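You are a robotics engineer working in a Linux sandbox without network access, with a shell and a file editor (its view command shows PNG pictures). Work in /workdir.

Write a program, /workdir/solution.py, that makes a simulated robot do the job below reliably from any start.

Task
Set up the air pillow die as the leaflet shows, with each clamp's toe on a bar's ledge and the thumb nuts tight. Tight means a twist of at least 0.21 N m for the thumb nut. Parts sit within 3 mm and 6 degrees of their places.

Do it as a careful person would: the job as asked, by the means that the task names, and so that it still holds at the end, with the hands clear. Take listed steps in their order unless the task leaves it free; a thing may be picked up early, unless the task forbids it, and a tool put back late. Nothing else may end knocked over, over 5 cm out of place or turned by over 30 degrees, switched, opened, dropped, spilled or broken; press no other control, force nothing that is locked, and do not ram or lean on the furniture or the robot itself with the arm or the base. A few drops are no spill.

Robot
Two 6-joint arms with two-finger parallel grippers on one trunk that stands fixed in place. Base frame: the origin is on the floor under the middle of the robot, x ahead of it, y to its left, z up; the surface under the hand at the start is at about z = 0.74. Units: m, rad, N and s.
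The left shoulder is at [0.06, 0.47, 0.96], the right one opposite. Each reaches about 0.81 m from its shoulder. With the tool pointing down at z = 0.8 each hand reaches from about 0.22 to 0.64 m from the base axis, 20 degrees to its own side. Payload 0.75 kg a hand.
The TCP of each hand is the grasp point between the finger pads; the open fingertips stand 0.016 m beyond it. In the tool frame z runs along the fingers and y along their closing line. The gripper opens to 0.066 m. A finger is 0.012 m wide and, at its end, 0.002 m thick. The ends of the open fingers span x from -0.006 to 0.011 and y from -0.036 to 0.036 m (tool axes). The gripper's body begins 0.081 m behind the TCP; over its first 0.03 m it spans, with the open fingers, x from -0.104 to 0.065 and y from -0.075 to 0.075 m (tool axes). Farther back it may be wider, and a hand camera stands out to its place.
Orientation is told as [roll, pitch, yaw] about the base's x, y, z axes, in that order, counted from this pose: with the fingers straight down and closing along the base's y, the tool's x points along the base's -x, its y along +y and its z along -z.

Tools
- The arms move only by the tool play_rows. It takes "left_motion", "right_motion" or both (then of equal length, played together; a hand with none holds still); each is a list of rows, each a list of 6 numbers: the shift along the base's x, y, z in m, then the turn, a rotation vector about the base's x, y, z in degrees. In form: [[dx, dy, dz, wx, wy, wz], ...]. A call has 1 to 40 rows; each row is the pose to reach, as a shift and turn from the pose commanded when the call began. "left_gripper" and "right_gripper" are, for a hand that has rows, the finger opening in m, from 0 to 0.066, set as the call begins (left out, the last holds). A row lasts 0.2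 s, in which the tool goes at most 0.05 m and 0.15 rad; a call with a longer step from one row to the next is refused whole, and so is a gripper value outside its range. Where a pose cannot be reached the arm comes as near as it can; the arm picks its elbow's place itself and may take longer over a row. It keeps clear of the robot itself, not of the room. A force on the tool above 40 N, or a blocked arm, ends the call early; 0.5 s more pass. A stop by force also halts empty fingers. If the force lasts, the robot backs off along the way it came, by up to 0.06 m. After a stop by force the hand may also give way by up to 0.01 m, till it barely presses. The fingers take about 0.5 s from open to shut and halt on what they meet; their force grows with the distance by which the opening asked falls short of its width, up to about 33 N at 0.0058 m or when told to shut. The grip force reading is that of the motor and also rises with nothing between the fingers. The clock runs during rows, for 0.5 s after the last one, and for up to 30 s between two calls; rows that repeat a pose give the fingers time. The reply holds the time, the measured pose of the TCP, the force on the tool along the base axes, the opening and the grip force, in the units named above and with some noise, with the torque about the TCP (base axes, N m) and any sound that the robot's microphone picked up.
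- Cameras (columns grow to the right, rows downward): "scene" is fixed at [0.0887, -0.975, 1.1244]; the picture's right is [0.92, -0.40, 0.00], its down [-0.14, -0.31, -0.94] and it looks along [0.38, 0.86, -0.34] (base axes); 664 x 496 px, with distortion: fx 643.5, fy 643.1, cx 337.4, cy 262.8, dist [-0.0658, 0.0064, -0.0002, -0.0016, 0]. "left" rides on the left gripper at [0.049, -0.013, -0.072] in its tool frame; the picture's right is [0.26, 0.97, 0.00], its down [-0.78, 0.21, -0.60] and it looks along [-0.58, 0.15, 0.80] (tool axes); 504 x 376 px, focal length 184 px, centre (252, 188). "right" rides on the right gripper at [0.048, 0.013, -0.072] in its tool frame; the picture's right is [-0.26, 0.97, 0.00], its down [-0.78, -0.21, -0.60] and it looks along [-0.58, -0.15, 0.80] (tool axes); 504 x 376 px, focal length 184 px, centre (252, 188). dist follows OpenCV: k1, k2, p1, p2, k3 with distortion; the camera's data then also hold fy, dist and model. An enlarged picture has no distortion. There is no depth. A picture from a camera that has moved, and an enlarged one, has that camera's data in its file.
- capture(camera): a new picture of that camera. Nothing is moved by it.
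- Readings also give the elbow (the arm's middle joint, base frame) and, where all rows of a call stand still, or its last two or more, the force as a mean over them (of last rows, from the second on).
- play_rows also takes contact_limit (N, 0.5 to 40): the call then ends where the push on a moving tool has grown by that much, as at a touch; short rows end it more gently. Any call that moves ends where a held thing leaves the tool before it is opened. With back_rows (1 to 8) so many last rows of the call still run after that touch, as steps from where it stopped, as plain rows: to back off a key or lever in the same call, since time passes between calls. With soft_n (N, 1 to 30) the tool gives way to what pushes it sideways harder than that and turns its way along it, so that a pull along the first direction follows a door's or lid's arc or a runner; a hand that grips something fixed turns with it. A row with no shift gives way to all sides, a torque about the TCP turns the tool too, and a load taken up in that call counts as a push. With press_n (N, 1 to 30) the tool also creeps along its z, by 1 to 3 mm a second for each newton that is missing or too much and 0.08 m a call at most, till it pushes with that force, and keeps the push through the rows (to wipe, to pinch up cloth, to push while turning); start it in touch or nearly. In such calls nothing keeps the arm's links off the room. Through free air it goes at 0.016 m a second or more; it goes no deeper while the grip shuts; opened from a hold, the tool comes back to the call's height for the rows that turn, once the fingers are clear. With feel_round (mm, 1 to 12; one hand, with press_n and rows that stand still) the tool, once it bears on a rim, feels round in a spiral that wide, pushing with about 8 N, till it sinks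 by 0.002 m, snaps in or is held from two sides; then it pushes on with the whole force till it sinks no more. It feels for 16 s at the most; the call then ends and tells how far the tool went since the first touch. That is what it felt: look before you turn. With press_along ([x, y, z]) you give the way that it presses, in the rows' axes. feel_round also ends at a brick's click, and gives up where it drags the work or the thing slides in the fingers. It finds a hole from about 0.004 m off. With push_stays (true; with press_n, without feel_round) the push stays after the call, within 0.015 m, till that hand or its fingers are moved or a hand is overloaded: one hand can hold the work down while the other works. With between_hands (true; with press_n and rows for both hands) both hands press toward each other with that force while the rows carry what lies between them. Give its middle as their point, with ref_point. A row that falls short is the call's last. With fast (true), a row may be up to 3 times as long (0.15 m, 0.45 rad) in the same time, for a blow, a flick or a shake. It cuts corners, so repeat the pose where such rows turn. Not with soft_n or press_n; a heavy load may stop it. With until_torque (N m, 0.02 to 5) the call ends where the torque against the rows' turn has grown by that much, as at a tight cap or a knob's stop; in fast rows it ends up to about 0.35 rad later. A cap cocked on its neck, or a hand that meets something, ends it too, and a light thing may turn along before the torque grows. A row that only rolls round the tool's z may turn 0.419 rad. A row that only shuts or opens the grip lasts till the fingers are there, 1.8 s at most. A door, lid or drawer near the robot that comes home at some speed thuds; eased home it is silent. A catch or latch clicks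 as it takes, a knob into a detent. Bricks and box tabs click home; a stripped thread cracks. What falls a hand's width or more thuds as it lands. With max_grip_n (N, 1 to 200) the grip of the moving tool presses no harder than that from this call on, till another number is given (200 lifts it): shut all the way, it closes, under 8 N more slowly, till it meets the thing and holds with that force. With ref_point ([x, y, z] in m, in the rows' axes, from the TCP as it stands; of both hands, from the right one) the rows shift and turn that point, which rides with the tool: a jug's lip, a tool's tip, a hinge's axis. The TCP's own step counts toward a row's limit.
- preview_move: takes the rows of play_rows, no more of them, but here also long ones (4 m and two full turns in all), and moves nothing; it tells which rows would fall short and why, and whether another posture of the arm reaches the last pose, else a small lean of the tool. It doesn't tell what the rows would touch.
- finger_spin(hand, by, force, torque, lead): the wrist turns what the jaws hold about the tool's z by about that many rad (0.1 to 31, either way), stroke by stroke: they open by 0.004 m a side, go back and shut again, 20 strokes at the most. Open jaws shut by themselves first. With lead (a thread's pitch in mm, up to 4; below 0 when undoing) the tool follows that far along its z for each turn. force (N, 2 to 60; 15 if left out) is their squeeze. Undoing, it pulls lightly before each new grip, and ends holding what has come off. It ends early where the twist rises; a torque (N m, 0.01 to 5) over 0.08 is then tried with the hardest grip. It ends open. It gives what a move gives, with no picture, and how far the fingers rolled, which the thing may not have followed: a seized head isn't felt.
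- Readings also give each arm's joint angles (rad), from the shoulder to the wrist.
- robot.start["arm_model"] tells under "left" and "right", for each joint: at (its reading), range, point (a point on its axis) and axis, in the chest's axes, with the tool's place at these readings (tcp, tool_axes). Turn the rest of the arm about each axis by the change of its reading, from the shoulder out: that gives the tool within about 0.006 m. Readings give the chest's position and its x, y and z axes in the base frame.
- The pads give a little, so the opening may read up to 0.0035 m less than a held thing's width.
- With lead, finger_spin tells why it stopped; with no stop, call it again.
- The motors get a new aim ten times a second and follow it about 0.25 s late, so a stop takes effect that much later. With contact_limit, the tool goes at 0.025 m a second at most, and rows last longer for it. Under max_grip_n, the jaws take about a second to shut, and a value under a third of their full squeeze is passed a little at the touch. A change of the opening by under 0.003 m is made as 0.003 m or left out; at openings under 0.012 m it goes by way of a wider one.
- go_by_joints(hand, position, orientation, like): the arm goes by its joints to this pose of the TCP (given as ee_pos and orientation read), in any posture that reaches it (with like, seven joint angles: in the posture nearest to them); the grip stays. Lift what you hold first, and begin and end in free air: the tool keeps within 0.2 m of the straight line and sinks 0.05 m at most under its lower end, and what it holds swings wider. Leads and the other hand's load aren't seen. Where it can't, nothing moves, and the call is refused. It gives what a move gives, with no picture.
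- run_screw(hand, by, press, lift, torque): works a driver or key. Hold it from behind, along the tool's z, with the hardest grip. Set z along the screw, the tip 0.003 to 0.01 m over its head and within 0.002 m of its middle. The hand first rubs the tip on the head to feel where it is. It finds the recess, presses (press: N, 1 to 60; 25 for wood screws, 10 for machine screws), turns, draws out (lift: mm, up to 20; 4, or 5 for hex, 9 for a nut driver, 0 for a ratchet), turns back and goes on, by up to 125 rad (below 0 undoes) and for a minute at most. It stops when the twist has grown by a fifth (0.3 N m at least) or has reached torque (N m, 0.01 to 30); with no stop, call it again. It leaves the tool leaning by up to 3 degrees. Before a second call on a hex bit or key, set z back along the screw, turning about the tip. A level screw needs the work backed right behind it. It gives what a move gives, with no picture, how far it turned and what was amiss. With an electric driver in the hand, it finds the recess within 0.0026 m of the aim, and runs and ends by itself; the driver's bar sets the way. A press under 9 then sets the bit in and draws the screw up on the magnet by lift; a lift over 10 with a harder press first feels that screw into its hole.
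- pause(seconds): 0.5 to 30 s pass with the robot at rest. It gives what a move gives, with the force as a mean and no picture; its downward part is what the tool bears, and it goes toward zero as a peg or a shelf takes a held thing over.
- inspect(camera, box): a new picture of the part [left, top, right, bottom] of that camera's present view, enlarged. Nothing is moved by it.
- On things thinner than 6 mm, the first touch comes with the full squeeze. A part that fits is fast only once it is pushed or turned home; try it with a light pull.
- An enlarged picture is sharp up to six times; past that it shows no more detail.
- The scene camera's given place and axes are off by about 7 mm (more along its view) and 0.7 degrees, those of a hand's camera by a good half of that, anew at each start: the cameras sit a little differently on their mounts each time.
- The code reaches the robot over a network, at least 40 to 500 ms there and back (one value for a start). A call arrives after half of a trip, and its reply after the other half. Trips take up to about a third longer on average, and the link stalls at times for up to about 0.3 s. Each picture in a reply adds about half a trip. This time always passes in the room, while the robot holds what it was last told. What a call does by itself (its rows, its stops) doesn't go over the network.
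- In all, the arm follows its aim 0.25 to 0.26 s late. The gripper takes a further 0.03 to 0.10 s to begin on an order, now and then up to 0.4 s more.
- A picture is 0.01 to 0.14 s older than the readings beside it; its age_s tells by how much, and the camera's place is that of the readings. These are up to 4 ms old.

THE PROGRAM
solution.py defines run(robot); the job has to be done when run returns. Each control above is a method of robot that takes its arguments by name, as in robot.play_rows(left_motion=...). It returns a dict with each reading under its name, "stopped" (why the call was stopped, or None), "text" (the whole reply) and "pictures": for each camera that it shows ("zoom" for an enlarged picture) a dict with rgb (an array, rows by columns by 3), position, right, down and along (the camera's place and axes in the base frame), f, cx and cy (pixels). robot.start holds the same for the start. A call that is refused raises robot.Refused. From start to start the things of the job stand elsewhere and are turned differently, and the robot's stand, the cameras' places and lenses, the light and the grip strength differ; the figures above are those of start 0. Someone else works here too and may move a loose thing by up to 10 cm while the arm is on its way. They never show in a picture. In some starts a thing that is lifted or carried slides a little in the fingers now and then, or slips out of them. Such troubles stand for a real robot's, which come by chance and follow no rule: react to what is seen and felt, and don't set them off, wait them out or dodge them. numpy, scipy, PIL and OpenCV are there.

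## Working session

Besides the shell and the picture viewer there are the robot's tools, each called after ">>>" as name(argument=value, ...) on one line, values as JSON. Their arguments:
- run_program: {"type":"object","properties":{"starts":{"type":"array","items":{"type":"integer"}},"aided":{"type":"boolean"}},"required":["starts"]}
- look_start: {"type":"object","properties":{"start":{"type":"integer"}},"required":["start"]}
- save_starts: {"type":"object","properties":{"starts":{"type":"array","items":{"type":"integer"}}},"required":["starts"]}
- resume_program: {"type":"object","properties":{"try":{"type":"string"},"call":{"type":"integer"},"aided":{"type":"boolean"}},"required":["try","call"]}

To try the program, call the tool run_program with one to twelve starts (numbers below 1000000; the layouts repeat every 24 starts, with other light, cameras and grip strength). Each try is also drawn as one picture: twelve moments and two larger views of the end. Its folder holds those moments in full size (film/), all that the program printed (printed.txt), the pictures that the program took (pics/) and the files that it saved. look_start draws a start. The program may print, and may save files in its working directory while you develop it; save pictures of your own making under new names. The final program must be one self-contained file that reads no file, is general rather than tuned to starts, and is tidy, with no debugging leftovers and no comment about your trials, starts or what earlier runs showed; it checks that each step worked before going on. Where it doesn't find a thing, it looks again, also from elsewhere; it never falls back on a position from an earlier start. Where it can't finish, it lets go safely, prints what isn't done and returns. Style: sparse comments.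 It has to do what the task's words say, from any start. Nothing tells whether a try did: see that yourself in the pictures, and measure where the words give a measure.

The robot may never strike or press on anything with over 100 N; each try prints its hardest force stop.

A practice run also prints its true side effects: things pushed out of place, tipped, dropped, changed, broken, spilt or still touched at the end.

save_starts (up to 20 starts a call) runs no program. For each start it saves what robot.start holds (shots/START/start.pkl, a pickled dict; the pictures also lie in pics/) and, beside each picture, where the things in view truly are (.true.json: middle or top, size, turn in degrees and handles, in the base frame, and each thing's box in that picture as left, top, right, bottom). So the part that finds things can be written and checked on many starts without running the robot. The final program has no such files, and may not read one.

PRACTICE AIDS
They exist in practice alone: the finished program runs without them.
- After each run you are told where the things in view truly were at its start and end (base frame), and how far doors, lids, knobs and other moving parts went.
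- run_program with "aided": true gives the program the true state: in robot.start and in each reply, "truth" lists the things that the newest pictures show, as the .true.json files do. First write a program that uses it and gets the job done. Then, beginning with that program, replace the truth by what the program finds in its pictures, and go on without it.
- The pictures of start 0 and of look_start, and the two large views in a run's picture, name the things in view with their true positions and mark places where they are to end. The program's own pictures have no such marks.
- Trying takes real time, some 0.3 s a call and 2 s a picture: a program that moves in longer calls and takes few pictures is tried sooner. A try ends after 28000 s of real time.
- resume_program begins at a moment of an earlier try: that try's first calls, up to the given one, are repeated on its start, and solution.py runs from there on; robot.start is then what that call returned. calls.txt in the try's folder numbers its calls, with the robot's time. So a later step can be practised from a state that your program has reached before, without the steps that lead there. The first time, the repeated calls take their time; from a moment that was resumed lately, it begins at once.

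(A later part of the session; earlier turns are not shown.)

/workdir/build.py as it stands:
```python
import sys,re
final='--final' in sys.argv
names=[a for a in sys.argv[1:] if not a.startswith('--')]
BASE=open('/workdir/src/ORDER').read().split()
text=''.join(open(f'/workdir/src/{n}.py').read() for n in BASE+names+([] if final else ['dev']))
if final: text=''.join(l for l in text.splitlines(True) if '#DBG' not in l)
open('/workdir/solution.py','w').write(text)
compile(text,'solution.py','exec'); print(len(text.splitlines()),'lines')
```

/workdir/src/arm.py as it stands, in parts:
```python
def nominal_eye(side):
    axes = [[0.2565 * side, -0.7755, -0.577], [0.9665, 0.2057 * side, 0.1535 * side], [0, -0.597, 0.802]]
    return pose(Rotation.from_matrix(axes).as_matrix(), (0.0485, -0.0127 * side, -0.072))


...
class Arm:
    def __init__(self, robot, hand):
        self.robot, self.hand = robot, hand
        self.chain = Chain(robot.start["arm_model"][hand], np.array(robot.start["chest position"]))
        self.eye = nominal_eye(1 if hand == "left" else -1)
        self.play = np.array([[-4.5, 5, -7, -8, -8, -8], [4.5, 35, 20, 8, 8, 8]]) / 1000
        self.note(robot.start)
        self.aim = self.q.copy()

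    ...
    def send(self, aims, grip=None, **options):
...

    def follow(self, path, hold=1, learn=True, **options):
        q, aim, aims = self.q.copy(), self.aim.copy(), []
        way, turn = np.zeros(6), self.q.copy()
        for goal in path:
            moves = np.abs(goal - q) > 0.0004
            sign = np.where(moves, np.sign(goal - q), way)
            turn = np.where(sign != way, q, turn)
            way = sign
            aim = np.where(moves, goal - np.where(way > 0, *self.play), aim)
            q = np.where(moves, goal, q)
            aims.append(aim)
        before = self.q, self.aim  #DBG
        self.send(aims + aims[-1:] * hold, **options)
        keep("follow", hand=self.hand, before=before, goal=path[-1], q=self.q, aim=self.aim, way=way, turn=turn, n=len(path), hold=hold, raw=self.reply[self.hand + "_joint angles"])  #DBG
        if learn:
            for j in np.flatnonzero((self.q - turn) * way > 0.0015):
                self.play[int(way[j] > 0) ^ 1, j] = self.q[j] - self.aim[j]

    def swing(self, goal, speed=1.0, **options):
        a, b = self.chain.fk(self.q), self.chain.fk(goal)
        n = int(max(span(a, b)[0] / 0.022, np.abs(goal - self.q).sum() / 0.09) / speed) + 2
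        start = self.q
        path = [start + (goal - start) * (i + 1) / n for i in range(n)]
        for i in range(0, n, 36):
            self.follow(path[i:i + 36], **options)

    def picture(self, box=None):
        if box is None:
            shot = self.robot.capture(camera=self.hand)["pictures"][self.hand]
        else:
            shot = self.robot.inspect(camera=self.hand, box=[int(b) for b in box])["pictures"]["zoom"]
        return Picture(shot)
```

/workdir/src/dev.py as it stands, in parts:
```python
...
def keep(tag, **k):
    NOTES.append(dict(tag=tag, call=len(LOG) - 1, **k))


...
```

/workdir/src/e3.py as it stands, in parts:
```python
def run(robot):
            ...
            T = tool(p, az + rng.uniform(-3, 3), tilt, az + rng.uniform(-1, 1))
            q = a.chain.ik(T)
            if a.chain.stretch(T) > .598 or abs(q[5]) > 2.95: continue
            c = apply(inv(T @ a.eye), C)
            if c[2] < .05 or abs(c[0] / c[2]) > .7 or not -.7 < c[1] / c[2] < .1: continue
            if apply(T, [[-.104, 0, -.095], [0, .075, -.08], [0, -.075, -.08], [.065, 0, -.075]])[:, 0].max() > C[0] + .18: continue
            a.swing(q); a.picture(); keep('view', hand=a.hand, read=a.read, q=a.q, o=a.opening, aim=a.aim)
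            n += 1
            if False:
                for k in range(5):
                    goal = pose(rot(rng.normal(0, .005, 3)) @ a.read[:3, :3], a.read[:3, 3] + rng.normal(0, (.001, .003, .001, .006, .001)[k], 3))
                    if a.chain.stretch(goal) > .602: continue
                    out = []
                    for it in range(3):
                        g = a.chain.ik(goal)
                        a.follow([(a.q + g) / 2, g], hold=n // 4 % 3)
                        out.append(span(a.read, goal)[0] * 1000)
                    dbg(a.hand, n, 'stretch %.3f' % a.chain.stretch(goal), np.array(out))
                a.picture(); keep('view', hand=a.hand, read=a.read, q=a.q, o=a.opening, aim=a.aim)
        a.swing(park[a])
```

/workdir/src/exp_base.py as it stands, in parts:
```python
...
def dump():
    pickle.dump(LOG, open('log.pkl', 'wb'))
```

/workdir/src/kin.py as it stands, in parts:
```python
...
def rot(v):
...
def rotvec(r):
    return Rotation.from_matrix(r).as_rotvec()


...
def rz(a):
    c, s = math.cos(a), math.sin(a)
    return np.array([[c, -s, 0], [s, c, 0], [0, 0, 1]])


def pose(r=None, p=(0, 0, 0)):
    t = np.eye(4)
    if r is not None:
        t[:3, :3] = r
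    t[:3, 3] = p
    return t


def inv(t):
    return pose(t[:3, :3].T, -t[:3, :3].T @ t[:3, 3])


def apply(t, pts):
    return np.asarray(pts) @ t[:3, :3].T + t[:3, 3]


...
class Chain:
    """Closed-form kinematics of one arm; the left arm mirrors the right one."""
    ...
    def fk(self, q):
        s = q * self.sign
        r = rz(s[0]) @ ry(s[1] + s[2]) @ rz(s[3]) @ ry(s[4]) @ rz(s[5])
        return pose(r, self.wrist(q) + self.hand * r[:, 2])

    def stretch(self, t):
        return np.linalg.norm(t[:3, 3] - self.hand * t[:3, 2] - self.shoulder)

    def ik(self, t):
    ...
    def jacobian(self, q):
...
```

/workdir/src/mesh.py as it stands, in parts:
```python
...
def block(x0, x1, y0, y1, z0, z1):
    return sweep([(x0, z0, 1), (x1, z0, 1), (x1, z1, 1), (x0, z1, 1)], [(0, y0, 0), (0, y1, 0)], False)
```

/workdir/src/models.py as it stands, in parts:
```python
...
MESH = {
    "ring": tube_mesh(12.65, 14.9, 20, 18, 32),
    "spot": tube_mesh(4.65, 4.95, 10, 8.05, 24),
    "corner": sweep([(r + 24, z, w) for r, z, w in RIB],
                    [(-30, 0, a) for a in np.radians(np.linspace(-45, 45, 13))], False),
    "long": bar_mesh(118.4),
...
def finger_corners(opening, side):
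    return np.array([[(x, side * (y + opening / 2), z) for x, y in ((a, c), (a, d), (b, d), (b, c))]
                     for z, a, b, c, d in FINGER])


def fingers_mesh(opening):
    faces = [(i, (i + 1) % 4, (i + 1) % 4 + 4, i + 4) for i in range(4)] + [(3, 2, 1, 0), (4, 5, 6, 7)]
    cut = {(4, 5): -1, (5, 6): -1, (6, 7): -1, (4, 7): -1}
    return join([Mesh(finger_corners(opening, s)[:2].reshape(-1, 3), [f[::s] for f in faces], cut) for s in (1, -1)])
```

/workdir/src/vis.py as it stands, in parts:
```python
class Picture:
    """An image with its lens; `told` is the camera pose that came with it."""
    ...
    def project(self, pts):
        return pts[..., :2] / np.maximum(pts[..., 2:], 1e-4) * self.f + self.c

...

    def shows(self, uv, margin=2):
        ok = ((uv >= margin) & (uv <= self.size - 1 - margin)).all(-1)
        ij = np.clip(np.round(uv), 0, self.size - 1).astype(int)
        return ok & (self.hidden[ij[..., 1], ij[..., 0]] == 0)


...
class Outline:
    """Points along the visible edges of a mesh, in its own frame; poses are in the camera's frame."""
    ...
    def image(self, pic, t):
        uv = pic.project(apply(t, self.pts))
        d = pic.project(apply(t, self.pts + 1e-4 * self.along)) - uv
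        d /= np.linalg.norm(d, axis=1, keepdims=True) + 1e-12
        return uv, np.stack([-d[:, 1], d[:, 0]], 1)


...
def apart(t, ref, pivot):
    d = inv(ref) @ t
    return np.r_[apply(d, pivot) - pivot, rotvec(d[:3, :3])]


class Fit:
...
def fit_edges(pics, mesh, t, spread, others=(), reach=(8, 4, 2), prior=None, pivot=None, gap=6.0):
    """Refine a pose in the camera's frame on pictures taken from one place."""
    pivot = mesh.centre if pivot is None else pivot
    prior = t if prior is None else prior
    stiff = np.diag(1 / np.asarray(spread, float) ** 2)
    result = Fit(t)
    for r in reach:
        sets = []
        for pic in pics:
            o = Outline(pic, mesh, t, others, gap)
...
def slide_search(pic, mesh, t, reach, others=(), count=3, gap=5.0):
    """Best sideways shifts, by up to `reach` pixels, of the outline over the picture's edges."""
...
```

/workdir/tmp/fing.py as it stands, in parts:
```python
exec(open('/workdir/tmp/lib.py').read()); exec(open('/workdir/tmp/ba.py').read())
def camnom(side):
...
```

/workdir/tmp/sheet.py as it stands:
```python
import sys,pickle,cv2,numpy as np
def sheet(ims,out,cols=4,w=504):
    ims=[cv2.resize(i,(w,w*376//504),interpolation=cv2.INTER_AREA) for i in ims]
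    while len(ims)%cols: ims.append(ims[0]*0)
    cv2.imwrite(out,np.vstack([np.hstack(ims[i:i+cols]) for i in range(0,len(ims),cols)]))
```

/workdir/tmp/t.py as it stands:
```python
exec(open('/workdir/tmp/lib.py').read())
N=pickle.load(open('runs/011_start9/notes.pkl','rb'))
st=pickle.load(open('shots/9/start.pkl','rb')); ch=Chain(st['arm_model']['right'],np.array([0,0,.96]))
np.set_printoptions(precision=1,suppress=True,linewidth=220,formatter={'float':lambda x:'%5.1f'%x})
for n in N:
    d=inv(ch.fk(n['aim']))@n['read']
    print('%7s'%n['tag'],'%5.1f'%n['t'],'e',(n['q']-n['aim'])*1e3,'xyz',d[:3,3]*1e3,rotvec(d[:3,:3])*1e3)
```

```bash
cd /workdir; python tmp/t.py
```

```text
      s  27.1 e [  0.2  10.9   6.5  -3.4   0.1   7.6] xyz [  3.3  -1.0   6.7] [  4.9  17.0   6.0]
  0.1x6  28.8 e [ -0.3  10.8   7.0  -3.4  -0.4   7.8] xyz [  3.4  -1.3   6.8] [  4.9  17.0   6.6]
  0.1x6  30.6 e [ -0.9  11.0   7.1  -3.4  -0.6   7.8] xyz [  3.3  -1.6   6.9] [  4.9  17.0   7.2]
  0.1x6  32.3 e [ -1.3  11.3   6.9  -3.4  -0.8   6.0] xyz [  3.3  -1.8   7.0] [  5.0  17.0   5.8]
  0.1x6  34.1 e [ -1.9  11.3   6.9  -3.4  -0.8   6.0] xyz [  3.2  -2.0   7.0] [  4.9  17.0   6.4]
  0.1x6  35.9 e [ -1.1  12.4   5.5  -3.3   0.6   4.3] xyz [  3.2  -1.6   7.1] [  5.0  18.0   4.0]
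  0.1x6  37.6 e [ -1.6  11.7   8.0  -3.6  -3.3   4.5] xyz [  3.1  -1.9   7.5] [  5.0  16.0   4.6]
  0.1x6  39.4 e [ -2.0  12.2   8.3  -3.3  -2.1   4.6] xyz [  3.5  -2.1   7.8] [  5.0  18.0   5.2]
  0.1x6  41.1 e [ -1.3  11.8   9.3  -3.4  -2.7   3.9] xyz [  3.7  -1.8   7.9] [  5.0  18.0   3.8]
  0.1x6  42.9 e [ -2.5  11.3   9.6  -3.4  -2.4   3.3] xyz [  3.8  -2.4   7.7] [  5.0  18.0   4.4]
  0.2x3  44.1 e [ -1.8  11.1   9.8  -3.3  -2.5   4.6] xyz [  3.8  -2.0   7.7] [  5.0  18.0   5.0]
  0.2x3  45.2 e [ -2.4  11.3   9.9  -3.3  -2.8   4.6] xyz [  3.8  -2.3   7.8] [  4.9  18.0   5.6]
  0.2x3  46.4 e [ -2.9  11.2  10.5  -3.3  -3.2   4.7] xyz [  3.9  -2.5   7.9] [  4.9  18.0   6.2]
  0.2x3  47.5 e [ -1.4  12.2   9.9  -3.2  -2.6   4.8] xyz [  4.0  -1.8   8.2] [  5.0  19.0   4.8]
  0.2x3  48.7 e [ -1.9  12.1  10.5  -3.2  -3.1   4.9] xyz [  4.0  -2.1   8.3] [  4.9  19.0   5.4]
  0.2x3  49.9 e [ -1.3  11.6  10.9  -3.2  -3.1   5.1] xyz [  4.2  -1.8   8.2] [  5.0  19.0   5.0]
  0.2x3  51.0 e [ -1.8  11.4  11.3  -3.2  -3.2   5.2] xyz [  4.2  -2.0   8.2] [  4.9  19.0   5.6]
  0.2x3  52.2 e [ -2.4  11.4  11.3  -3.2  -3.2   5.2] xyz [  4.2  -2.3   8.2] [  4.9  19.0   6.2]
  0.2x3  53.3 e [ -3.0  11.2  11.2  -3.2  -3.0   5.2] xyz [  4.2  -2.6   8.1] [  4.9  19.0   6.8]
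 0.2x10  55.9 e [ -0.2  11.2  11.6  -3.1  -2.4   2.9] xyz [  4.5  -1.3   8.2] [  5.0  20.0   1.7]
 0.2x10  58.5 e [ -0.3  12.5   8.9  -3.0  -0.0   2.7] xyz [  4.3  -1.3   8.1] [  5.0  21.0   1.7]
 0.2x10  61.0 e [ -2.1  12.2   9.9  -3.0  -0.7   3.0] xyz [  4.3  -2.2   8.2] [  5.0  21.0   3.7]
 0.2x10  63.6 e [ -0.9  12.5  10.4  -3.0  -1.5   4.2] xyz [  4.4  -1.6   8.5] [  5.0  21.0   3.7]
 0.2x10  66.2 e [ -0.7  12.1  10.8  -2.9  -1.5   6.4] xyz [  4.5  -1.5   8.4] [  4.9  21.0   5.7]
 0.2x10  68.7 e [ -1.1  11.7  11.4  -3.0  -1.8   2.9] xyz [  4.6  -1.7   8.4] [  5.0  21.0   2.7]
 0.2x10  71.3 e [ -2.0  11.5  11.9  -3.0  -2.0   2.1] xyz [  4.7  -2.1   8.4] [  5.0  21.0   2.7]
 0.2x10  73.8 e [  0.6  11.9  11.5  -3.0  -2.0   3.7] xyz [  4.7  -0.9   8.5] [  5.0  21.0   1.7]
 0.2x10  76.4 e [ -1.1  11.8  11.6  -3.0  -2.0   4.0] xyz [  4.7  -1.7   8.5] [  5.0  21.0   3.7]
  0.4x2  77.3 e [ -2.0  12.6  10.3  -2.7   0.5   3.7] xyz [  4.8  -2.1   8.5] [  4.9  23.0   4.5]
  0.4x2  78.3 e [ -0.0  13.0   8.8  -2.6   1.6   7.5] xyz [  4.6  -1.1   8.3] [  4.9  23.0   6.3]
  0.4x2  79.3 e [ -0.8  13.2   8.9  -2.7   1.3   6.5] xyz [  4.6  -1.5   8.4] [  4.9  23.0   6.1]
  0.4x2  80.2 e [ -1.6  13.0   8.8  -2.7   1.6   6.5] xyz [  4.5  -1.9   8.3] [  4.9  23.0   6.9]
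  0.4x2  81.2 e [ -2.3  13.2   8.2  -2.5   4.0   4.5] xyz [  4.8  -2.2   8.2] [  4.9  25.0   5.7]
  0.4x2  82.2 e [ -0.8  13.5   8.0  -2.5   3.9   4.8] xyz [  4.8  -1.5   8.3] [  4.9  25.0   4.5]
  0.4x2  83.1 e [ -1.7  13.7   7.6  -2.5   4.1   2.7] xyz [  4.7  -1.9   8.3] [  5.0  25.0   3.3]
  0.4x2  84.1 e [ -2.3  13.7   7.2  -2.5   4.5   2.9] xyz [  4.6  -2.2   8.2] [  4.9  25.0   4.1]
  0.4x2  85.0 e [ -1.1  14.0   6.8  -2.5   4.6   3.9] xyz [  4.6  -1.6   8.2] [  4.9  25.0   3.9]
 0.4x10  87.7 e [ -0.2  12.6   9.1  -2.7   1.6   6.9] xyz [  4.7  -1.2   8.2] [  4.9  23.0   5.9]
 0.4x10  90.3 e [ -1.9  12.9   9.3  -0.1  -4.1   1.2] xyz [  3.6  -1.4   8.4] [  2.0  18.0   3.0]
 0.4x10  92.8 e [ -0.7  12.3  10.4   0.1  -3.6   3.2] xyz [  4.1  -0.9   8.4] [  2.0  19.0   4.0]
 0.4x10  95.4 e [ -2.5  13.1   9.7  -2.1  -3.5   4.4] xyz [  3.8  -2.1   8.6] [  3.9  19.0   6.0]
 0.4x10  98.0 e [ -1.9  13.4  10.7  -1.0  -4.9   3.5] xyz [  3.9  -1.7   9.0] [  3.0  19.0   5.0]
 0.4x10 100.5 e [ -1.0  12.4  11.8  -2.1  -4.8   2.9] xyz [  4.2  -1.5   8.8] [  4.0  19.0   3.0]
 0.4x10 103.1 e [ -2.4  13.8   8.8  -1.9  -1.4   4.4] xyz [  4.0  -2.0   8.7] [  3.9  21.0   6.0]
 0.4x10 105.6 e [  0.1  12.8  10.2  -1.9  -1.8   2.9] xyz [  4.4  -0.9   8.6] [  4.0  21.0   2.0]
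 0.4x10 108.2 e [ -2.8  12.7  10.9  -0.8  -2.4   2.5] xyz [  4.4  -2.1   8.7] [  2.9  21.0   5.0]
  0.8x1 109.0 e [ -3.6  12.7  10.9  -0.8  -2.4   2.5] xyz [  4.4  -2.5   8.7] [  2.9  21.0   5.8]
  0.8x1 109.7 e [ -2.9  12.9  10.5  -0.8  -2.2   4.0] xyz [  4.3  -2.1   8.7] [  2.9  21.0   6.6]
  0.8x1 110.5 e [ -1.4  13.2  10.0  -0.8  -2.0   2.3] xyz [  4.3  -1.4   8.7] [  3.0  21.0   3.4]
  0.8x1 111.2 e [ -2.4  12.8  10.3  -0.8  -1.9   2.1] xyz [  4.3  -1.9   8.6] [  3.0  21.0   4.2]
  0.8x1 112.0 e [ -1.4  13.0  10.0  -0.8  -1.8   2.9] xyz [  4.3  -1.4   8.6] [  3.0  21.0   4.0]
  0.8x1 112.8 e [ -0.2  12.0  12.4  -1.9  -3.1   3.4] xyz [  4.8  -1.1   8.8] [  4.0  21.0   2.8]
  0.8x1 113.5 e [ -1.0  12.0  12.4  -1.9  -3.1   3.4] xyz [  4.8  -1.5   8.8] [  4.0  21.0   3.6]
  0.8x1 114.3 e [ -1.8  12.0  12.4  -1.9  -3.1   3.4] xyz [  4.7  -1.8   8.8] [  4.0  21.0   4.4]
  0.8x1 115.0 e [ -1.5  13.3  10.2  -0.8  -2.3   2.0] xyz [  4.3  -1.5   8.8] [  3.0  21.0   3.2]
  0.8x5 116.6 e [ -1.6  13.1   9.1  -0.6   1.0   1.8] xyz [  4.6  -1.5   8.4] [  3.0  23.0   3.2]
  0.8x5 118.2 e [ -2.8  13.9   8.4  -0.6   0.9   1.6] xyz [  4.4  -2.1   8.6] [  3.0  23.0   4.2]
  0.8x5 119.7 e [ -2.3  14.1   7.2  -1.7   2.0   2.6] xyz [  4.2  -2.0   8.4] [  4.0  23.0   4.2]
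  0.8x5 121.3 e [ -1.4  13.3   9.1  -0.4   1.8   1.9] xyz [  4.8  -1.4   8.5] [  3.0  24.0   3.2]
  0.8x5 122.8 e [ -0.1  14.3   6.9  -1.4   4.0   4.7] xyz [  4.7  -0.9   8.4] [  3.9  25.0   4.1]
  0.8x5 124.4 e [ -2.2  13.1   9.4  -0.2  -5.3   1.1] xyz [  3.4  -1.6   8.5] [  2.0  17.0   3.2]
  0.8x5 126.0 e [ -1.1  13.7   8.6  -0.1  -4.2   0.1] xyz [  3.5  -1.1   8.6] [  2.0  18.0   1.2]
  0.8x5 127.5 e [ -3.5  13.6   8.5  -0.1  -4.0   0.7] xyz [  3.4  -2.2   8.5] [  2.0  18.0   4.2]
  0.8x5 129.1 e [ -2.9  14.0   7.7  -0.1  -3.6  -0.7] xyz [  3.3  -1.9   8.5] [  2.0  18.0   2.2]
  1.6x1 129.8 e [ -0.9  13.6   8.7  -0.2  -5.3   1.0] xyz [  3.3  -1.0   8.6] [  2.0  17.0   1.8]
  1.6x1 130.6 e [ -0.5  13.7   8.7  -2.4  -5.0   3.9] xyz [  3.3  -1.2   8.6] [  4.0  17.0   3.4]
  1.6x1 131.3 e [ -0.9  13.3   9.8  -2.3  -5.7   5.1] xyz [  3.5  -1.4   8.7] [  4.0  17.0   5.0]
  1.6x1 132.1 e [ -1.0  12.8   9.8  -2.3  -5.3   5.6] xyz [  3.5  -1.4   8.5] [  4.0  17.0   5.6]
  1.6x1 132.9 e [ -1.6  13.9   8.0  -1.0  -2.7   4.0] xyz [  3.6  -1.5   8.5] [  3.0  19.0   5.2]
  1.6x1 133.6 e [ -1.5  13.9   7.9  -1.0  -2.6   3.7] xyz [  3.5  -1.4   8.5] [  3.0  19.0   4.8]
  1.6x1 134.4 e [ -1.8  13.9   7.9  -2.1  -2.5   3.5] xyz [  3.5  -1.8   8.5] [  4.0  19.0   4.4]
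  1.6x1 135.2 e [ -2.0  13.9   8.3  -1.0  -3.0   3.4] xyz [  3.6  -1.7   8.6] [  3.0  19.0   5.0]
  1.6x1 135.9 e [ -1.9  13.5   9.4  -1.0  -3.7   3.2] xyz [  3.8  -1.6   8.7] [  3.0  19.0   4.6]
  1.6x4 137.3 e [ -1.9  14.1   7.5  -0.8  -0.5   2.4] xyz [  3.9  -1.6   8.5] [  3.0  21.0   4.0]
  1.6x4 138.6 e [ -1.0  13.8   9.2  -1.8  -1.7   5.2] xyz [  4.2  -1.4   8.8] [  3.9  21.0   5.4]
  1.6x4 140.0 e [ -0.3  13.7   8.4  -1.8  -0.7   5.3] xyz [  4.1  -1.1   8.5] [  3.9  21.0   4.8]
  1.6x4 141.3 e [ -2.1  13.4   9.2  -1.9  -1.3   4.9] xyz [  4.2  -1.9   8.6] [  3.9  21.0   6.2]
  1.6x4 142.7 e [ -1.2  13.7   8.3  -3.8   1.5   5.9] xyz [  4.4  -1.9   8.5] [  5.9  23.0   5.5]
  1.6x4 144.1 e [ -1.8  13.5   9.0  -1.3  -5.3   3.7] xyz [  3.3  -1.6   8.6] [  3.0  17.0   5.0]
  1.6x4 145.4 e [ -4.6  13.4   8.9   2.5  -1.4  -1.2] xyz [  4.0  -2.3   8.5] [ -0.0  21.0   4.4]
  1.6x4 146.9 e [ -1.3  14.9   5.9   1.7   2.2   1.7] xyz [  4.0  -0.9   8.4] [  1.0  23.0   3.8]
  1.6x4 148.2 e [ -0.9  14.4   7.9   0.6   0.8   4.1] xyz [  4.4  -0.9   8.7] [  1.9  23.0   5.2]
```

```bash
cd /workdir; python - <<'E'
s=open('src/arm.py').read()
a=s.index('    def follow(self'); b=s.index('    def swing(self')
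s=s[:a]+'''    def follow(self, path, **options):
        q, way, turn, aims = self.q.copy(), np.zeros(6), self.q.copy(), []
        for goal in path:
            moves = np.abs(goal - q) > 0.0005
            sign = np.where(moves, np.sign(goal - q), way)
            turn, way, q = np.where(sign != way, q, turn), sign, np.where(moves, goal, q)
            aims.append(q - self.play.mean(0) + way * np.diff(self.play, axis=0)[0] / 2)
        before = self.q, self.aim  #DBG
        self.send(aims + [aims[-1], q - self.play.mean(0)], **options)
        keep("follow", hand=self.hand, before=before, goal=q, q=self.q, edge=aims[-1], aim=self.aim, way=way, turn=turn, n=len(path), f=self.reply[self.hand + "_force"])  #DBG
        for j in np.flatnonzero((q - turn) * way > 0.004):
            self.play[int(way[j] < 0), j] += 0.5 * (self.q[j] - q[j])

'''+s[b:]
s=s.replace("[[-4.5, 5, -7, -8, -8, -8], [4.5, 35, 20, 8, 8, 8]]","[[-2, 5, 2, -3, -3, -3], [2, 33, 13, 3, 3, 3]]")
open('src/arm.py','w').write(s)
s=open('src/e3.py').read()
a=s.index('            if False:'); b=s.index('        a.swing(park[a])')
s=s[:a]+'''            if n % 2 == 0:
                for k in range(3):
                    goal = pose(rot(rng.normal(0, .01, 3)) @ a.read[:3, :3], a.read[:3, 3] + rng.normal(0, (.003, .008, .003)[k], 3))
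                    if a.chain.stretch(goal) > .602: continue
                    g = a.chain.ik(goal)
                    a.follow([a.q + (g - a.q) * f for f in (.33, .67, 1)])
                a.picture(); keep('view', hand=a.hand, read=a.read, q=a.q, o=a.opening, aim=a.aim)
'''+s[b:]
open('src/e3.py','w').write(s)
E
python build.py e0 e3
```

```text
642 lines
```

>>> run_program(starts=[1,9,2,17])

```text
start 1: the program ran to its end; ended at 872 s after 303 calls; force stops 0; side effects: none; picture: runs/012_start1/film.png
truly, at the start (base frame, m): corner electrode middle [0.672, 0.356, 0.756], turned -139.0 degrees; corner electrode middle [0.534, 0.408, 0.756], turned 151.0 degrees; corner electrode middle [0.515, 0.523, 0.756], turned 56.0 degrees; corner electrode middle [0.612, 0.243, 0.756], turned -129.0 degrees; long bar electrode middle [0.365, 0.527, 0.756], turned 76.0 degrees; toe clamp middle [0.467, -0.201, 0.745], turned -77.0 degrees; short bar electrode middle [0.314, 0.308, 0.756], turned -118.0 degrees; toe clamp middle [0.464, -0.108, 0.745], turned 10.0 degrees; long bar electrode middle [0.247, 0.141, 0.756], turned 50.0 degrees; toe clamp middle [0.34, -0.306, 0.745], turned 74.0 degrees; short bar electrode middle [0.342, 0.407, 0.756], turned 130.0 degrees; toe clamp middle [0.259, 0.041, 0.745], turned -114.0 degrees; valve ring electrode middle [0.365, -0.132, 0.753], turned 55.0 degrees; spot electrode middle [0.246, -0.06, 0.753], turned 157.0 degrees; spot electrode middle [0.506, -0.281, 0.753], turned 47.0 degrees; thumb nut middle [0.628, -0.354, 0.747], turned -10.0 degrees
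truly, at the end (base frame, m): corner electrode middle [0.672, 0.356, 0.756], turned -139.0 degrees; corner electrode middle [0.534, 0.408, 0.756], turned 151.0 degrees; corner electrode middle [0.515, 0.523, 0.756], turned 56.0 degrees; corner electrode middle [0.612, 0.243, 0.756], turned -129.0 degrees; long bar electrode middle [0.365, 0.527, 0.756], turned 76.0 degrees; toe clamp middle [0.467, -0.201, 0.745], turned -77.0 degrees; short bar electrode middle [0.314, 0.308, 0.756], turned -118.0 degrees; toe clamp middle [0.464, -0.108, 0.745], turned 10.0 degrees; long bar electrode middle [0.247, 0.141, 0.756], turned 50.0 degrees; toe clamp middle [0.34, -0.306, 0.745], turned 74.0 degrees; short bar electrode middle [0.342, 0.407, 0.756], turned 130.0 degrees; toe clamp middle [0.259, 0.041, 0.745], turned -114.0 degrees; valve ring electrode middle [0.365, -0.132, 0.753], turned 55.0 degrees; spot electrode middle [0.246, -0.06, 0.753], turned 157.0 degrees; spot electrode middle [0.506, -0.281, 0.753], turned 47.0 degrees; thumb nut middle [0.628, -0.354, 0.747], turned -10.0 degrees
[0] plate [428.76 100.82 756.  ]
calls 304 real 455 cpu 4

start 9: the program ran to its end; ended at 739 s after 291 calls; force stops 0; side effects: none; picture: runs/012_start9/film.png
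truly, at the start (base frame, m): corner electrode middle [0.596, 0.466, 0.756], turned -177.0 degrees; corner electrode middle [0.734, 0.515, 0.756], turned 47.0 degrees; corner electrode middle [0.789, 0.367, 0.756], turned -14.0 degrees; corner electrode middle [0.625, 0.356, 0.756], turned 38.0 degrees; long bar electrode middle [0.716, 0.215, 0.756], turned -30.0 degrees; toe clamp middle [0.56, -0.408, 0.745], turned -32.0 degrees; short bar electrode middle [0.403, 0.427, 0.756], turned 170.0 degrees; toe clamp middle [0.475, -0.179, 0.745], turned -176.0 degrees; long bar electrode middle [0.5, 0.318, 0.756], turned 81.0 degrees; toe clamp middle [0.558, -0.132, 0.745], turned -17.0 degrees; short bar electrode middle [0.428, 0.34, 0.756], turned 172.0 degrees; toe clamp middle [0.486, -0.269, 0.745], turned -111.0 degrees; valve ring electrode middle [0.746, -0.314, 0.753], turned 143.0 degrees; spot electrode middle [0.383, -0.392, 0.753], turned 132.0 degrees; spot electrode middle [0.422, -0.136, 0.753], turned 168.0 degrees; thumb nut middle [0.385, -0.275, 0.747], turned 27.0 degrees
truly, at the end (base frame, m): corner electrode middle [0.596, 0.466, 0.756], turned -177.0 degrees; corner electrode middle [0.734, 0.515, 0.756], turned 47.0 degrees; corner electrode middle [0.789, 0.367, 0.756], turned -14.0 degrees; corner electrode middle [0.625, 0.356, 0.756], turned 38.0 degrees; long bar electrode middle [0.716, 0.215, 0.756], turned -30.0 degrees; toe clamp middle [0.56, -0.408, 0.745], turned -32.0 degrees; short bar electrode middle [0.403, 0.427, 0.756], turned 170.0 degrees; toe clamp middle [0.475, -0.179, 0.745], turned -176.0 degrees; long bar electrode middle [0.5, 0.318, 0.756], turned 81.0 degrees; toe clamp middle [0.558, -0.132, 0.745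], turned -17.0 degrees; short bar electrode middle [0.428, 0.34, 0.756], turned 172.0 degrees; toe clamp middle [0.486, -0.269, 0.745], turned -111.0 degrees; valve ring electrode middle [0.746, -0.314, 0.753], turned 143.0 degrees; spot electrode middle [0.383, -0.392, 0.753], turned 132.0 degrees; spot electrode middle [0.422, -0.136, 0.753], turned 168.0 degrees; thumb nut middle [0.385, -0.275, 0.747], turned 27.0 degrees
[0] plate [549.04   0.61 756.  ]
calls 292 real 393 cpu 4

start 2: the program ran to its end; ended at 723 s after 297 calls; force stops 0; side effects: none; picture: runs/012_start2/film.png
truly, at the start (base frame, m): corner electrode middle [0.351, 0.131, 0.756], turned 166.0 degrees; corner electrode middle [0.671, 0.248, 0.756], turned -144.0 degrees; corner electrode middle [0.606, 0.326, 0.756], turned 35.0 degrees; corner electrode middle [0.684, 0.369, 0.756], turned -63.0 degrees; long bar electrode middle [0.452, 0.412, 0.756], turned -91.0 degrees; toe clamp middle [0.337, -0.046, 0.745], turned 79.0 degrees; short bar electrode middle [0.545, 0.283, 0.756], turned 85.0 degrees; toe clamp middle [0.689, -0.298, 0.745], turned 90.0 degrees; long bar electrode middle [0.395, 0.213, 0.756], turned -163.0 degrees; toe clamp middle [0.415, -0.341, 0.745], turned -79.0 degrees; short bar electrode middle [0.345, 0.026, 0.756], turned -115.0 degrees; toe clamp middle [0.552, -0.455, 0.745], turned 78.0 degrees; valve ring electrode middle [0.383, -0.21, 0.753], turned -32.0 degrees; spot electrode middle [0.371, -0.129, 0.753], turned -179.0 degrees; spot electrode middle [0.576, -0.222, 0.753], turned -125.0 degrees; thumb nut middle [0.676, -0.393, 0.747], turned -101.0 degrees
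truly, at the end (base frame, m): corner electrode middle [0.351, 0.131, 0.756], turned 166.0 degrees; corner electrode middle [0.671, 0.248, 0.756], turned -144.0 degrees; corner electrode middle [0.606, 0.326, 0.756], turned 35.0 degrees; corner electrode middle [0.684, 0.369, 0.756], turned -63.0 degrees; long bar electrode middle [0.452, 0.412, 0.756], turned -91.0 degrees; toe clamp middle [0.337, -0.046, 0.745], turned 79.0 degrees; short bar electrode middle [0.545, 0.283, 0.756], turned 85.0 degrees; toe clamp middle [0.689, -0.298, 0.745], turned 90.0 degrees; long bar electrode middle [0.395, 0.213, 0.756], turned -163.0 degrees; toe clamp middle [0.415, -0.341, 0.745], turned -79.0 degrees; short bar electrode middle [0.345, 0.026, 0.756], turned -115.0 degrees; toe clamp middle [0.552, -0.455, 0.745], turned 78.0 degrees; valve ring electrode middle [0.383, -0.21, 0.753], turned -32.0 degrees; spot electrode middle [0.371, -0.129, 0.753], turned -179.0 degrees; spot electrode middle [0.576, -0.222, 0.753], turned -125.0 degrees; thumb nut middle [0.676, -0.393, 0.747], turned -101.0 degrees
[0] plate [505.46   2.69 756.  ]
calls 298 real 387 cpu 4

start 17: the program ran to its end; ended at 710 s after 289 calls; force stops 0; side effects: none; picture: runs/012_start17/film.png
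truly, at the start (base frame, m): corner electrode middle [0.594, 0.331, 0.756], turned -65.0 degrees; corner electrode middle [0.553, 0.414, 0.756], turned 111.0 degrees; corner electrode middle [0.685, 0.259, 0.756], turned 166.0 degrees; corner electrode middle [0.737, 0.341, 0.756], turned 94.0 degrees; long bar electrode middle [0.44, 0.262, 0.756], turned -45.0 degrees; toe clamp middle [0.395, -0.055, 0.745], turned -18.0 degrees; short bar electrode middle [0.42, 0.138, 0.756], turned 31.0 degrees; toe clamp middle [0.547, -0.438, 0.745], turned -40.0 degrees; long bar electrode middle [0.575, 0.209, 0.756], turned -10.0 degrees; toe clamp middle [0.469, -0.339, 0.745], turned -101.0 degrees; short bar electrode middle [0.501, 0.144, 0.756], turned -59.0 degrees; toe clamp middle [0.615, -0.509, 0.745], turned 86.0 degrees; valve ring electrode middle [0.4, -0.436, 0.753], turned 115.0 degrees; spot electrode middle [0.567, -0.254, 0.753], turned -66.0 degrees; spot electrode middle [0.402, -0.225, 0.753], turned 137.0 degrees; thumb nut middle [0.741, -0.461, 0.747], turned 145.0 degrees
truly, at the end (base frame, m): corner electrode middle [0.594, 0.331, 0.756], turned -65.0 degrees; corner electrode middle [0.553, 0.414, 0.756], turned 111.0 degrees; corner electrode middle [0.685, 0.259, 0.756], turned 166.0 degrees; corner electrode middle [0.737, 0.341, 0.756], turned 94.0 degrees; long bar electrode middle [0.44, 0.262, 0.756], turned -45.0 degrees; toe clamp middle [0.395, -0.055, 0.745], turned -18.0 degrees; short bar electrode middle [0.42, 0.138, 0.756], turned 31.0 degrees; toe clamp middle [0.547, -0.438, 0.745], turned -40.0 degrees; long bar electrode middle [0.575, 0.209, 0.756], turned -10.0 degrees; toe clamp middle [0.469, -0.339, 0.745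], turned -101.0 degrees; short bar electrode middle [0.501, 0.144, 0.756], turned -59.0 degrees; toe clamp middle [0.615, -0.509, 0.745], turned 86.0 degrees; valve ring electrode middle [0.4, -0.436, 0.753], turned 115.0 degrees; spot electrode middle [0.567, -0.254, 0.753], turned -66.0 degrees; spot electrode middle [0.402, -0.225, 0.753], turned 137.0 degrees; thumb nut middle [0.741, -0.461, 0.747], turned 145.0 degrees
[0] plate [573.15 -27.5  756.  ]
calls 290 real 379 cpu 3
```

```bash
cd /workdir; cat > tmp/lib.py <<'E'
import pickle,cv2,sys,time,json,glob
sys.path.insert(0,'/workdir/tmp')
def keep(*a,**k): pass
def dbg(*a): print(*a)
for f in open('/workdir/src/ORDER').read().split()+['e0']: exec(compile(open('/workdir/src/'+f+'.py').read(),f,'exec'))
from sheet import sheet
np.set_printoptions(precision=2,suppress=True,linewidth=200)
def draw(pic,items,scale=1,label=None,gamma=.75):
    im=cv2.resize((255*(pic.rgb[:,:,::-1]/255)**gamma).astype('u1'),None,fx=scale,fy=scale,interpolation=cv2.INTER_CUBIC)
    for k,(mesh,t) in enumerate(items):
        o=Outline(pic,mesh,t,[x for j,x in enumerate(items) if j!=k],gap=3/scale)
        if len(o.pts):
            for u,v in (o.image(pic,t)[0]+.5)*scale-.5:
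                im[int(round(v)),int(round(u))]=[(0,0,255),(255,255,0),(255,0,255),(0,255,0)][k%4]
    if label is not None: cv2.putText(im,str(label),(5,20),0,.6,(0,255,255),2)
    return im
def load(run):
    d='/workdir/runs/'+run
    return pickle.load(open(d+'/log.pkl','rb')),pickle.load(open(d+'/notes.pkl','rb'))
def shot(L,call):
    p=dict(list(L[call][2]['pictures'].values())[0]); 
    if p['rgb'].ndim<3: p['rgb']=cv2.imdecode(p['rgb'],1)
    return p
E
python - <<'E'
s=open('/workdir/src/vis.py').read()
s=s.replace('''    def shows(self, uv, margin=2):''','''    def hide_fingers(self, tool, opening):
        for side in (1, -1):
            corners = apply(tool, finger_corners(opening, side))
            corners[..., 2] = np.maximum(corners[..., 2], 0.004)
            uv = np.round(self.project(corners)).astype(np.int32)
            for a, b in zip(uv, uv[1:]):
                cv2.fillConvexPoly(self.hidden, cv2.convexHull(np.vstack([a, b])), 1)
        grow = int(2 + self.f / 200)
        self.hidden = cv2.dilate(self.hidden, np.ones((2 * grow + 1,) * 2))

    def shows(self, uv, margin=2):''')
open('/workdir/src/vis.py','w').write(s)
E
cat > tmp/t.py <<'E'
exec(open('/workdir/tmp/lib.py').read())
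out={}
for s in (1,9,2,17):
    L,N=load(f'012_start{s}'); C=N[0]['C']
    for h in ('left','right'):
        nom=nominal_eye(1 if h=='left' else -1); t=inv(nom)
        F=[(Picture(shot(L,n['call'])),n['o']) for n in N if n['tag']=='finger' and n['hand']==h]
        res=[]
        for k in (0,2,4):
            pics=[F[k][0],F[k+1][0]]; m=fingers_mesh(F[k][1]); sp=[.004]*3+[.004]*3
            if k==0:
                f=fit_edges(pics[:1],m,t,sp,reach=(16,12,8,4),pivot=nom[:3,3],gap=4); t=f.t
            f=fit_edges(pics,m,t,sp,reach=(8,4,2,2),prior=inv(nom),pivot=nom[:3,3],gap=4)
            print(s,h,k,'%.2f'%f.score,apart(f.t,inv(nom),np.array([0,0,.012]))*1000)
            res.append(f)
        t=res[1].t; eye=inv(t); rows=[]; E=np.eye(4)
        for n in N:
            if n['tag']=='view' and n['hand']==h:
                pic=Picture(shot(L,n['call'])); pic.hide_fingers(t,n['o'])
                read=pic.told@inv(nom)
                cam=pose(E[:3,:3]@read[:3,:3],read[:3,3]+E[:3,3])@eye
                t0=inv(cam)@pose(None,C); best=Fit(t0)
                for sc,t1 in slide_search(pic,MESH['plate'],t0,40,count=2):
                    f=fit_edges([pic],MESH['plate'],t1,[.03]*3+[.1]*3,reach=(16,10,6,3,2,2))
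                    if f.score>best.score: best=f
                true=pose(None,C)@inv(best.t)@t
                if best.score>.6:
                    E=pose(true[:3,:3]@read[:3,:3].T,true[:3,3]-read[:3,3])
                    rows.append(dict(read=read,read2=n['read'],true=true,info=best.info,t=best.t,score=best.score,aim=n['aim']))
        out[s,h]=dict(rows=rows,eye=eye,C=C); print(len(rows),np.mean([r['score'] for r in rows]))
pickle.dump(out,open('tmp/views.pkl','wb'))
E
python tmp/t.py
```

```text
1 left 0 0.93 [-0.52  2.36 -3.1   2.79  0.98  2.26]
1 left 2 0.91 [-0.46  2.38 -3.18  2.41  0.66  2.5 ]
1 left 4 0.89 [-0.01  2.18 -4.26  1.12 -0.22 -1.13]
45 0.8056165442901946
1 right 0 0.92 [ 4.02  2.12 -7.5  -2.95  2.76  1.27]
1 right 2 0.94 [ 4.07  2.14 -7.63 -2.65  1.16  0.5 ]
1 right 4 0.90 [ 4.37  2.24 -8.37 -2.21  0.92  0.35]
45 0.8083298473653425
9 left 0 0.92 [-0.23  0.08  5.33  6.25  7.61 -2.22]
9 left 2 0.93 [-0.12  0.04  5.01  6.15  7.77 -2.13]
9 left 4 0.91 [-0.41  0.12  5.65  6.16  8.21 -1.56]
45 0.8455599770671356
9 right 0 0.95 [ 3.97 -1.61 -1.23 -3.07  0.3   1.91]
9 right 2 0.94 [ 4.08 -1.56 -1.48 -2.28 -0.8   1.81]
9 right 4 0.93 [ 3.79 -1.66 -0.82 -2.   -1.52  1.35]
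45 0.7994691868039326
2 left 0 0.95 [-1.52 -2.56 -0.18 -2.34  2.62  9.63]
2 left 2 0.96 [-1.6  -2.53 -0.   -2.48  2.03  9.86]
2 left 4 0.92 [-1.9  -2.48  0.56 -4.32  2.17  6.31]
45 0.8704492636686113
2 right 0 0.94 [-2.65 -5.9   1.79 -0.95  4.51  0.67]
2 right 2 0.96 [-2.7  -5.91  1.88 -0.53  5.11  0.72]
2 right 4 0.93 [-2.48 -5.7   1.19  1.77  4.97  7.18]
45 0.8326059016149385
17 left 0 0.96 [-4.57  2.73  1.3   0.57 -0.74 -2.31]
17 left 2 0.98 [-4.67  2.73  1.5  -0.11 -1.97 -1.84]
17 left 4 0.95 [-5.28  2.91  2.67 -0.68 -3.16 -0.29]
45 0.8733178979631483
17 right 0 0.91 [-1.45  0.49 -4.54  1.51 -5.16 -2.61]
17 right 2 0.96 [-1.52  0.48 -4.38  1.99 -8.23 -3.07]
17 right 4 0.94 [ -2.14   0.33  -3.19   3.32 -10.96  -2.16]
45 0.8610165862322641
```

```bash
cd /workdir; cat > tmp/t.py <<'E'
exec(open('/workdir/tmp/lib.py').read())
out=pickle.load(open('tmp/views.pkl','rb'))
st=pickle.load(open('shots/9/start.pkl','rb')); CH={h:Chain(st['arm_model'][h],np.array([0,0,.96])) for h in ('left','right')}
def skew(v): return np.array([[0,-v[2],v[1]],[v[2],0,-v[0]],[-v[1],v[0],0]])
def torques(ch,q):
    J=ch.jacobian(q); a,b=q[1]+ch.bend,q[1]+q[2]
    el=np.array([0,ch.upper*math.sin(a),0,0,0,0]); wr=np.array([0,ch.upper*math.sin(a)+ch.fore*math.sin(b),ch.fore*math.sin(b),0,0,0])
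    T=ch.fk(q); w=J[3:].T; hz=-np.cross(w,T[:3,2])[:,2]; hx=-np.cross(w,T[:3,0])[:,2]
    return el,wr,hz,hx
def feats(ch,r,mode):
    q=ch.ik(r['read']); J=ch.jacobian(q); T=r['read']; R=T[:3,:3]; cols=[]
    el,wr,hz,hx=torques(ch,q); tau=9.8*(0.9*el+1.3*wr+0.07*hz)
    if 'o' in mode: cols+=list(J.T)
    if 't' in mode: cols+=list(np.kron(np.eye(2),R).T)
    if 'b' in mode: cols+=list(np.block([[np.eye(3),-skew(T[:3,3]-[.45,0,.76])],[np.zeros((3,3)),np.eye(3)]]).T)
    if 'f' in mode: cols+=[J[:,j]*tau[j] for j in (1,2,3,4)]
    if 's' in mode: cols+=[J[:,j]*np.tanh(tau[j]/.05) for j in (3,4)]
    if 'x' in mode: cols+=[J[:,j]*hx[j] for j in (3,4,5)]
    if 'g' in mode: cols+=[J[:,j]*q[j] for j in range(6)]
    if 'h' in mode: cols+=[J[:,j]*f(q[j]) for j in range(6) for f in (np.sin,np.cos)]
    if 'e' in mode: cols+=[J[:,j]*(q-r['aim'])[j] for j in range(6)]
    return np.array(cols).T
for mode in ('tb','otb','otbf','otbfs','otbfx','otbfg','otbfh','otbfe','otbfsxh'):
    res=[]
    for (s,h),d in out.items():
        ch=CH[h]; rows=[r for r in d['rows'] if r['score']>.7]
        Y=np.array([np.r_[r['true'][:3,3]-r['read'][:3,3],rotvec(r['true'][:3,:3]@r['read'][:3,:3].T)] for r in rows])
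        X=np.array([feats(ch,r,mode) for r in rows]); W=np.array([1/.0005]*3+[1/.002]*3)
        A=(X*W[:,None]).reshape(-1,X.shape[2]); b=(Y*W).ravel()
        x=np.linalg.solve(A.T@A+np.eye(A.shape[1])/.05**2,A.T@b)
        res.append(Y-X@x)
        if mode=='tb': print(s,h,Y.mean(0)*1e3,Y.std(0)*1e3)
    print(mode,np.vstack(res).std(0)*1e3, np.median(abs(np.vstack(res)),0)*1.48e3)
E
python tmp/t.py
```

```text
1 left [  8.06   2.77   1.53 -48.88  40.32  65.08] [ 2.46  2.79  1.96  7.08  7.74 11.74]
1 right [  9.68  -2.5    0.47  10.41  35.96 -26.86] [1.14 1.37 1.54 4.59 2.56 4.87]
9 left [-19.35 -44.19   0.72 -22.72  46.16  20.57] [ 5.23  2.28  3.81  9.52 18.42  8.51]
9 right [-21.56 -51.87   0.76  39.79  32.44 -59.23] [1.59 2.21 1.43 7.34 6.39 6.95]
2 left [-17.62  -6.05   1.35   6.19 -68.79 -34.69] [ 2.47  2.31  2.21 11.99  3.47 10.65]
2 right [-13.61   2.79   0.24  16.84  13.14   3.21] [1.11 1.2  1.19 5.39 6.63 5.9 ]
17 left [  2.62  18.94  -1.56   9.77 -10.9   58.48] [ 1.23  1.23  1.22 18.02 19.44 13.66]
17 right [ 5.48 20.05  1.92 41.09 40.21 19.56] [ 2.62  2.02  2.46 14.04 19.27 14.23]
tb [3.04 2.49 3.58 8.3  9.31 9.61] [2.2  2.43 3.25 7.47 6.84 8.59]
otb [1.81 0.67 1.26 3.41 5.98 1.13] [0.35 0.33 0.4  1.66 1.8  0.9 ]
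otbf [1.81 0.67 1.26 3.32 5.86 1.13] [0.35 0.33 0.38 1.77 1.84 0.83]
otbfs [1.81 0.68 1.26 3.28 5.8  1.16] [0.34 0.31 0.38 1.64 1.8  0.81]
otbfx [1.81 0.68 1.26 3.32 5.81 1.14] [0.35 0.31 0.37 1.71 1.77 0.9 ]
otbfg [1.81 0.66 1.26 3.27 5.84 1.1 ] [0.32 0.31 0.38 1.7  1.84 0.82]
otbfh [1.81 0.66 1.25 3.22 5.81 1.2 ] [0.32 0.29 0.37 1.67 1.79 0.8 ]
otbfe [1.76 0.66 1.25 3.28 5.87 1.22] [0.34 0.33 0.37 1.7  1.84 0.85]
otbfsxh [1.81 0.68 1.25 3.16 5.68 1.19] [0.32 0.31 0.37 1.65 1.67 0.83]
```

```bash
cd /workdir; cat > tmp/t2.py <<'E'
exec(open('/workdir/tmp/t.py').read().split("for mode in")[0])
from scipy.optimize import least_squares
for s in (1,9,2,17):
    data=[(h,CH[h].ik(r['read']),r) for h in ('left','right') for r in out[s,h]['rows'] if r['score']>.7]
    C=out[s,'left']['C']
    TAU=[9.8*np.dot([.9,1.3,.07],torques(CH[h],q)[:3]) for h,q,r in data]
    def f(x,prior=True):
        P=pose(rz(x[2]),C+[x[0],x[1],0])@inv(pose(None,C)); res=[]
        for (h,q,r),tau in zip(data,TAU):
            y=x[3:].reshape(2,-1)[int(h=='right')]
            T=pose(rot(y[21:24]),y[18:21])@CH[h].fk(q+y[:6]+y[12:18]*tau)@pose(rot(y[9:12]),y[6:9]); U=P@r['true']
            res.append(np.r_[(U-T)[:3,3]/.0004,rotvec(U[:3,:3]@T[:3,:3].T)/.002])
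        if not prior: return np.array(res)
        sp=np.array([.05]*6+[.002]*3+[.005]*3+[.005]*6+[.001]*3+[.001]*3)
        return np.r_[np.ravel(res),(x[3:].reshape(2,-1)/sp).ravel()]
    o=least_squares(f,np.zeros(51),loss='soft_l1',f_scale=2,x_scale=.01,max_nfev=25)
    R=f(o.x,False)*([.4]*3+[2]*3)
    print(s,'plate',(C[:2]+o.x[:2])*1e3,'yaw %.1f'%(o.x[2]*1e3),'res',np.median(abs(R),0)*1.48,'outl',[(i,round(data[i][2]['score'],2),round(np.abs(R[i,:3]).max(),1)) for i in np.flatnonzero(np.abs(R[:,:3]).max(1)>1.5)])
    for y in o.x[3:].reshape(2,-1)*1e3: print('   off',y[:6].round(),'tool',y[6:12].round(1),'flex',y[12:18].round(1),'base',y[18:].round(1))
E
python tmp/t2.py
```

```text
1 plate [421.68 100.33] yaw -3.1 res [0.32 0.23 0.23 1.7  2.15 0.79] outl [(np.int64(51), np.float64(0.73), np.float64(3.2)), (np.int64(52), np.float64(0.72), np.float64(1.7))]
   off [-15.  -2.  -2.  63.  -3.  13.] tool [ -0.    0.1   1.3  -2.3   4.9 -11.1] flex [ 0.  -0.   0.2  1.1  1.3 -0. ] base [-0.   0.8  2.8 -4.   2.3  1. ]
   off [-12.   3.  -3.  32.  14.   7.] tool [ 0.1 -0.2  0.6 -0.7  2.2  5.5] flex [-0.  -0.1 -0.7 -0.1  1.  -0. ] base [-0.  -0.7  1.5  0.3  2.  -0.5]
9 plate [568.27  52.26] yaw 4.5 res [0.29 0.28 0.46 1.79 1.74 0.95] outl [(np.int64(7), np.float64(0.72), np.float64(26.5)), (np.int64(8), np.float64(0.86), np.float64(20.4)), (np.int64(24), np.float64(0.85), np.float64(2.7)), (np.int64(65), np.float64(0.72), np.float64(3.0)), (np.int64(68), np.float64(0.79), np.float64(2.2)), (np.int64(79), np.float64(0.75), np.float64(2.0)), (np.int64(80), np.float64(0.7), np.float64(1.5))]
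   off [-20.   0.   3.  47.  23.   0.] tool [ 0.1  0.2  0.8 -1.1 -1.4 -0. ] flex [ 0.   0.  -1.1 -0.9 -1.4 -0. ] base [ 0.3  2.   1.5 -0.4  0.1 -0. ]
   off [-8. -3.  6. 45. -3. 38.] tool [ 0.2 -0.2  0.9 -0.3  2.6  0.4] flex [ 0.   0.3 -1.6  0.6  2.8  0. ] base [-0.3 -2.   1.5  1.3 -0.  -0.2]
2 plate [524.05  -3.24] yaw -10.3 res [0.33 0.27 0.33 1.58 1.56 0.8 ] outl [(np.int64(72), np.float64(0.79), np.float64(3.3)), (np.int64(81), np.float64(0.8), np.float64(2.1))]
   off [ 28.   1.  -3. -56. -45.  -2.] tool [-0.1  0.2  0.5 -0.8  1.   0. ] flex [ 0.  -0.   0.3  0.3 -1.7  0. ] base [-0.   0.1 -0.6  0.6 -0.3  0. ]
   off [-16.  -2.   1.  26.  -0. -17.] tool [ 0.  -0.1  0.8 -0.5 -0.3 -0.2] flex [-0.   0.1 -0.8 -0.7 -0.6 -0. ] base [ 0.  -0.1 -0.1 -0.2  0.5 -0. ]
17 plate [569.37 -47.13] yaw 7.1 res [0.31 0.25 0.34 1.3  1.15 0.85] outl [(np.int64(31), np.float64(0.87), np.float64(1.9))]
   off [  6.   1.   1. -39.  -8.  87.] tool [ 0.1  0.3  0.9  1.8  1.6 -0.6] flex [-0.   0.1  0.5 -1.4 -1.6 -0. ] base [-0.   0.3 -1.4  3.2 -4.8  0. ]
   off [-13. -10.   2.  68.  11. -59.] tool [-0.1 -0.2  0.8 -1.2  5.8 -0.5] flex [ 0.   0.2 -0.4 -0.8 -0.3  0. ] base [ 0.  -0.3  1.1  2.5  5.8 -0. ]
```

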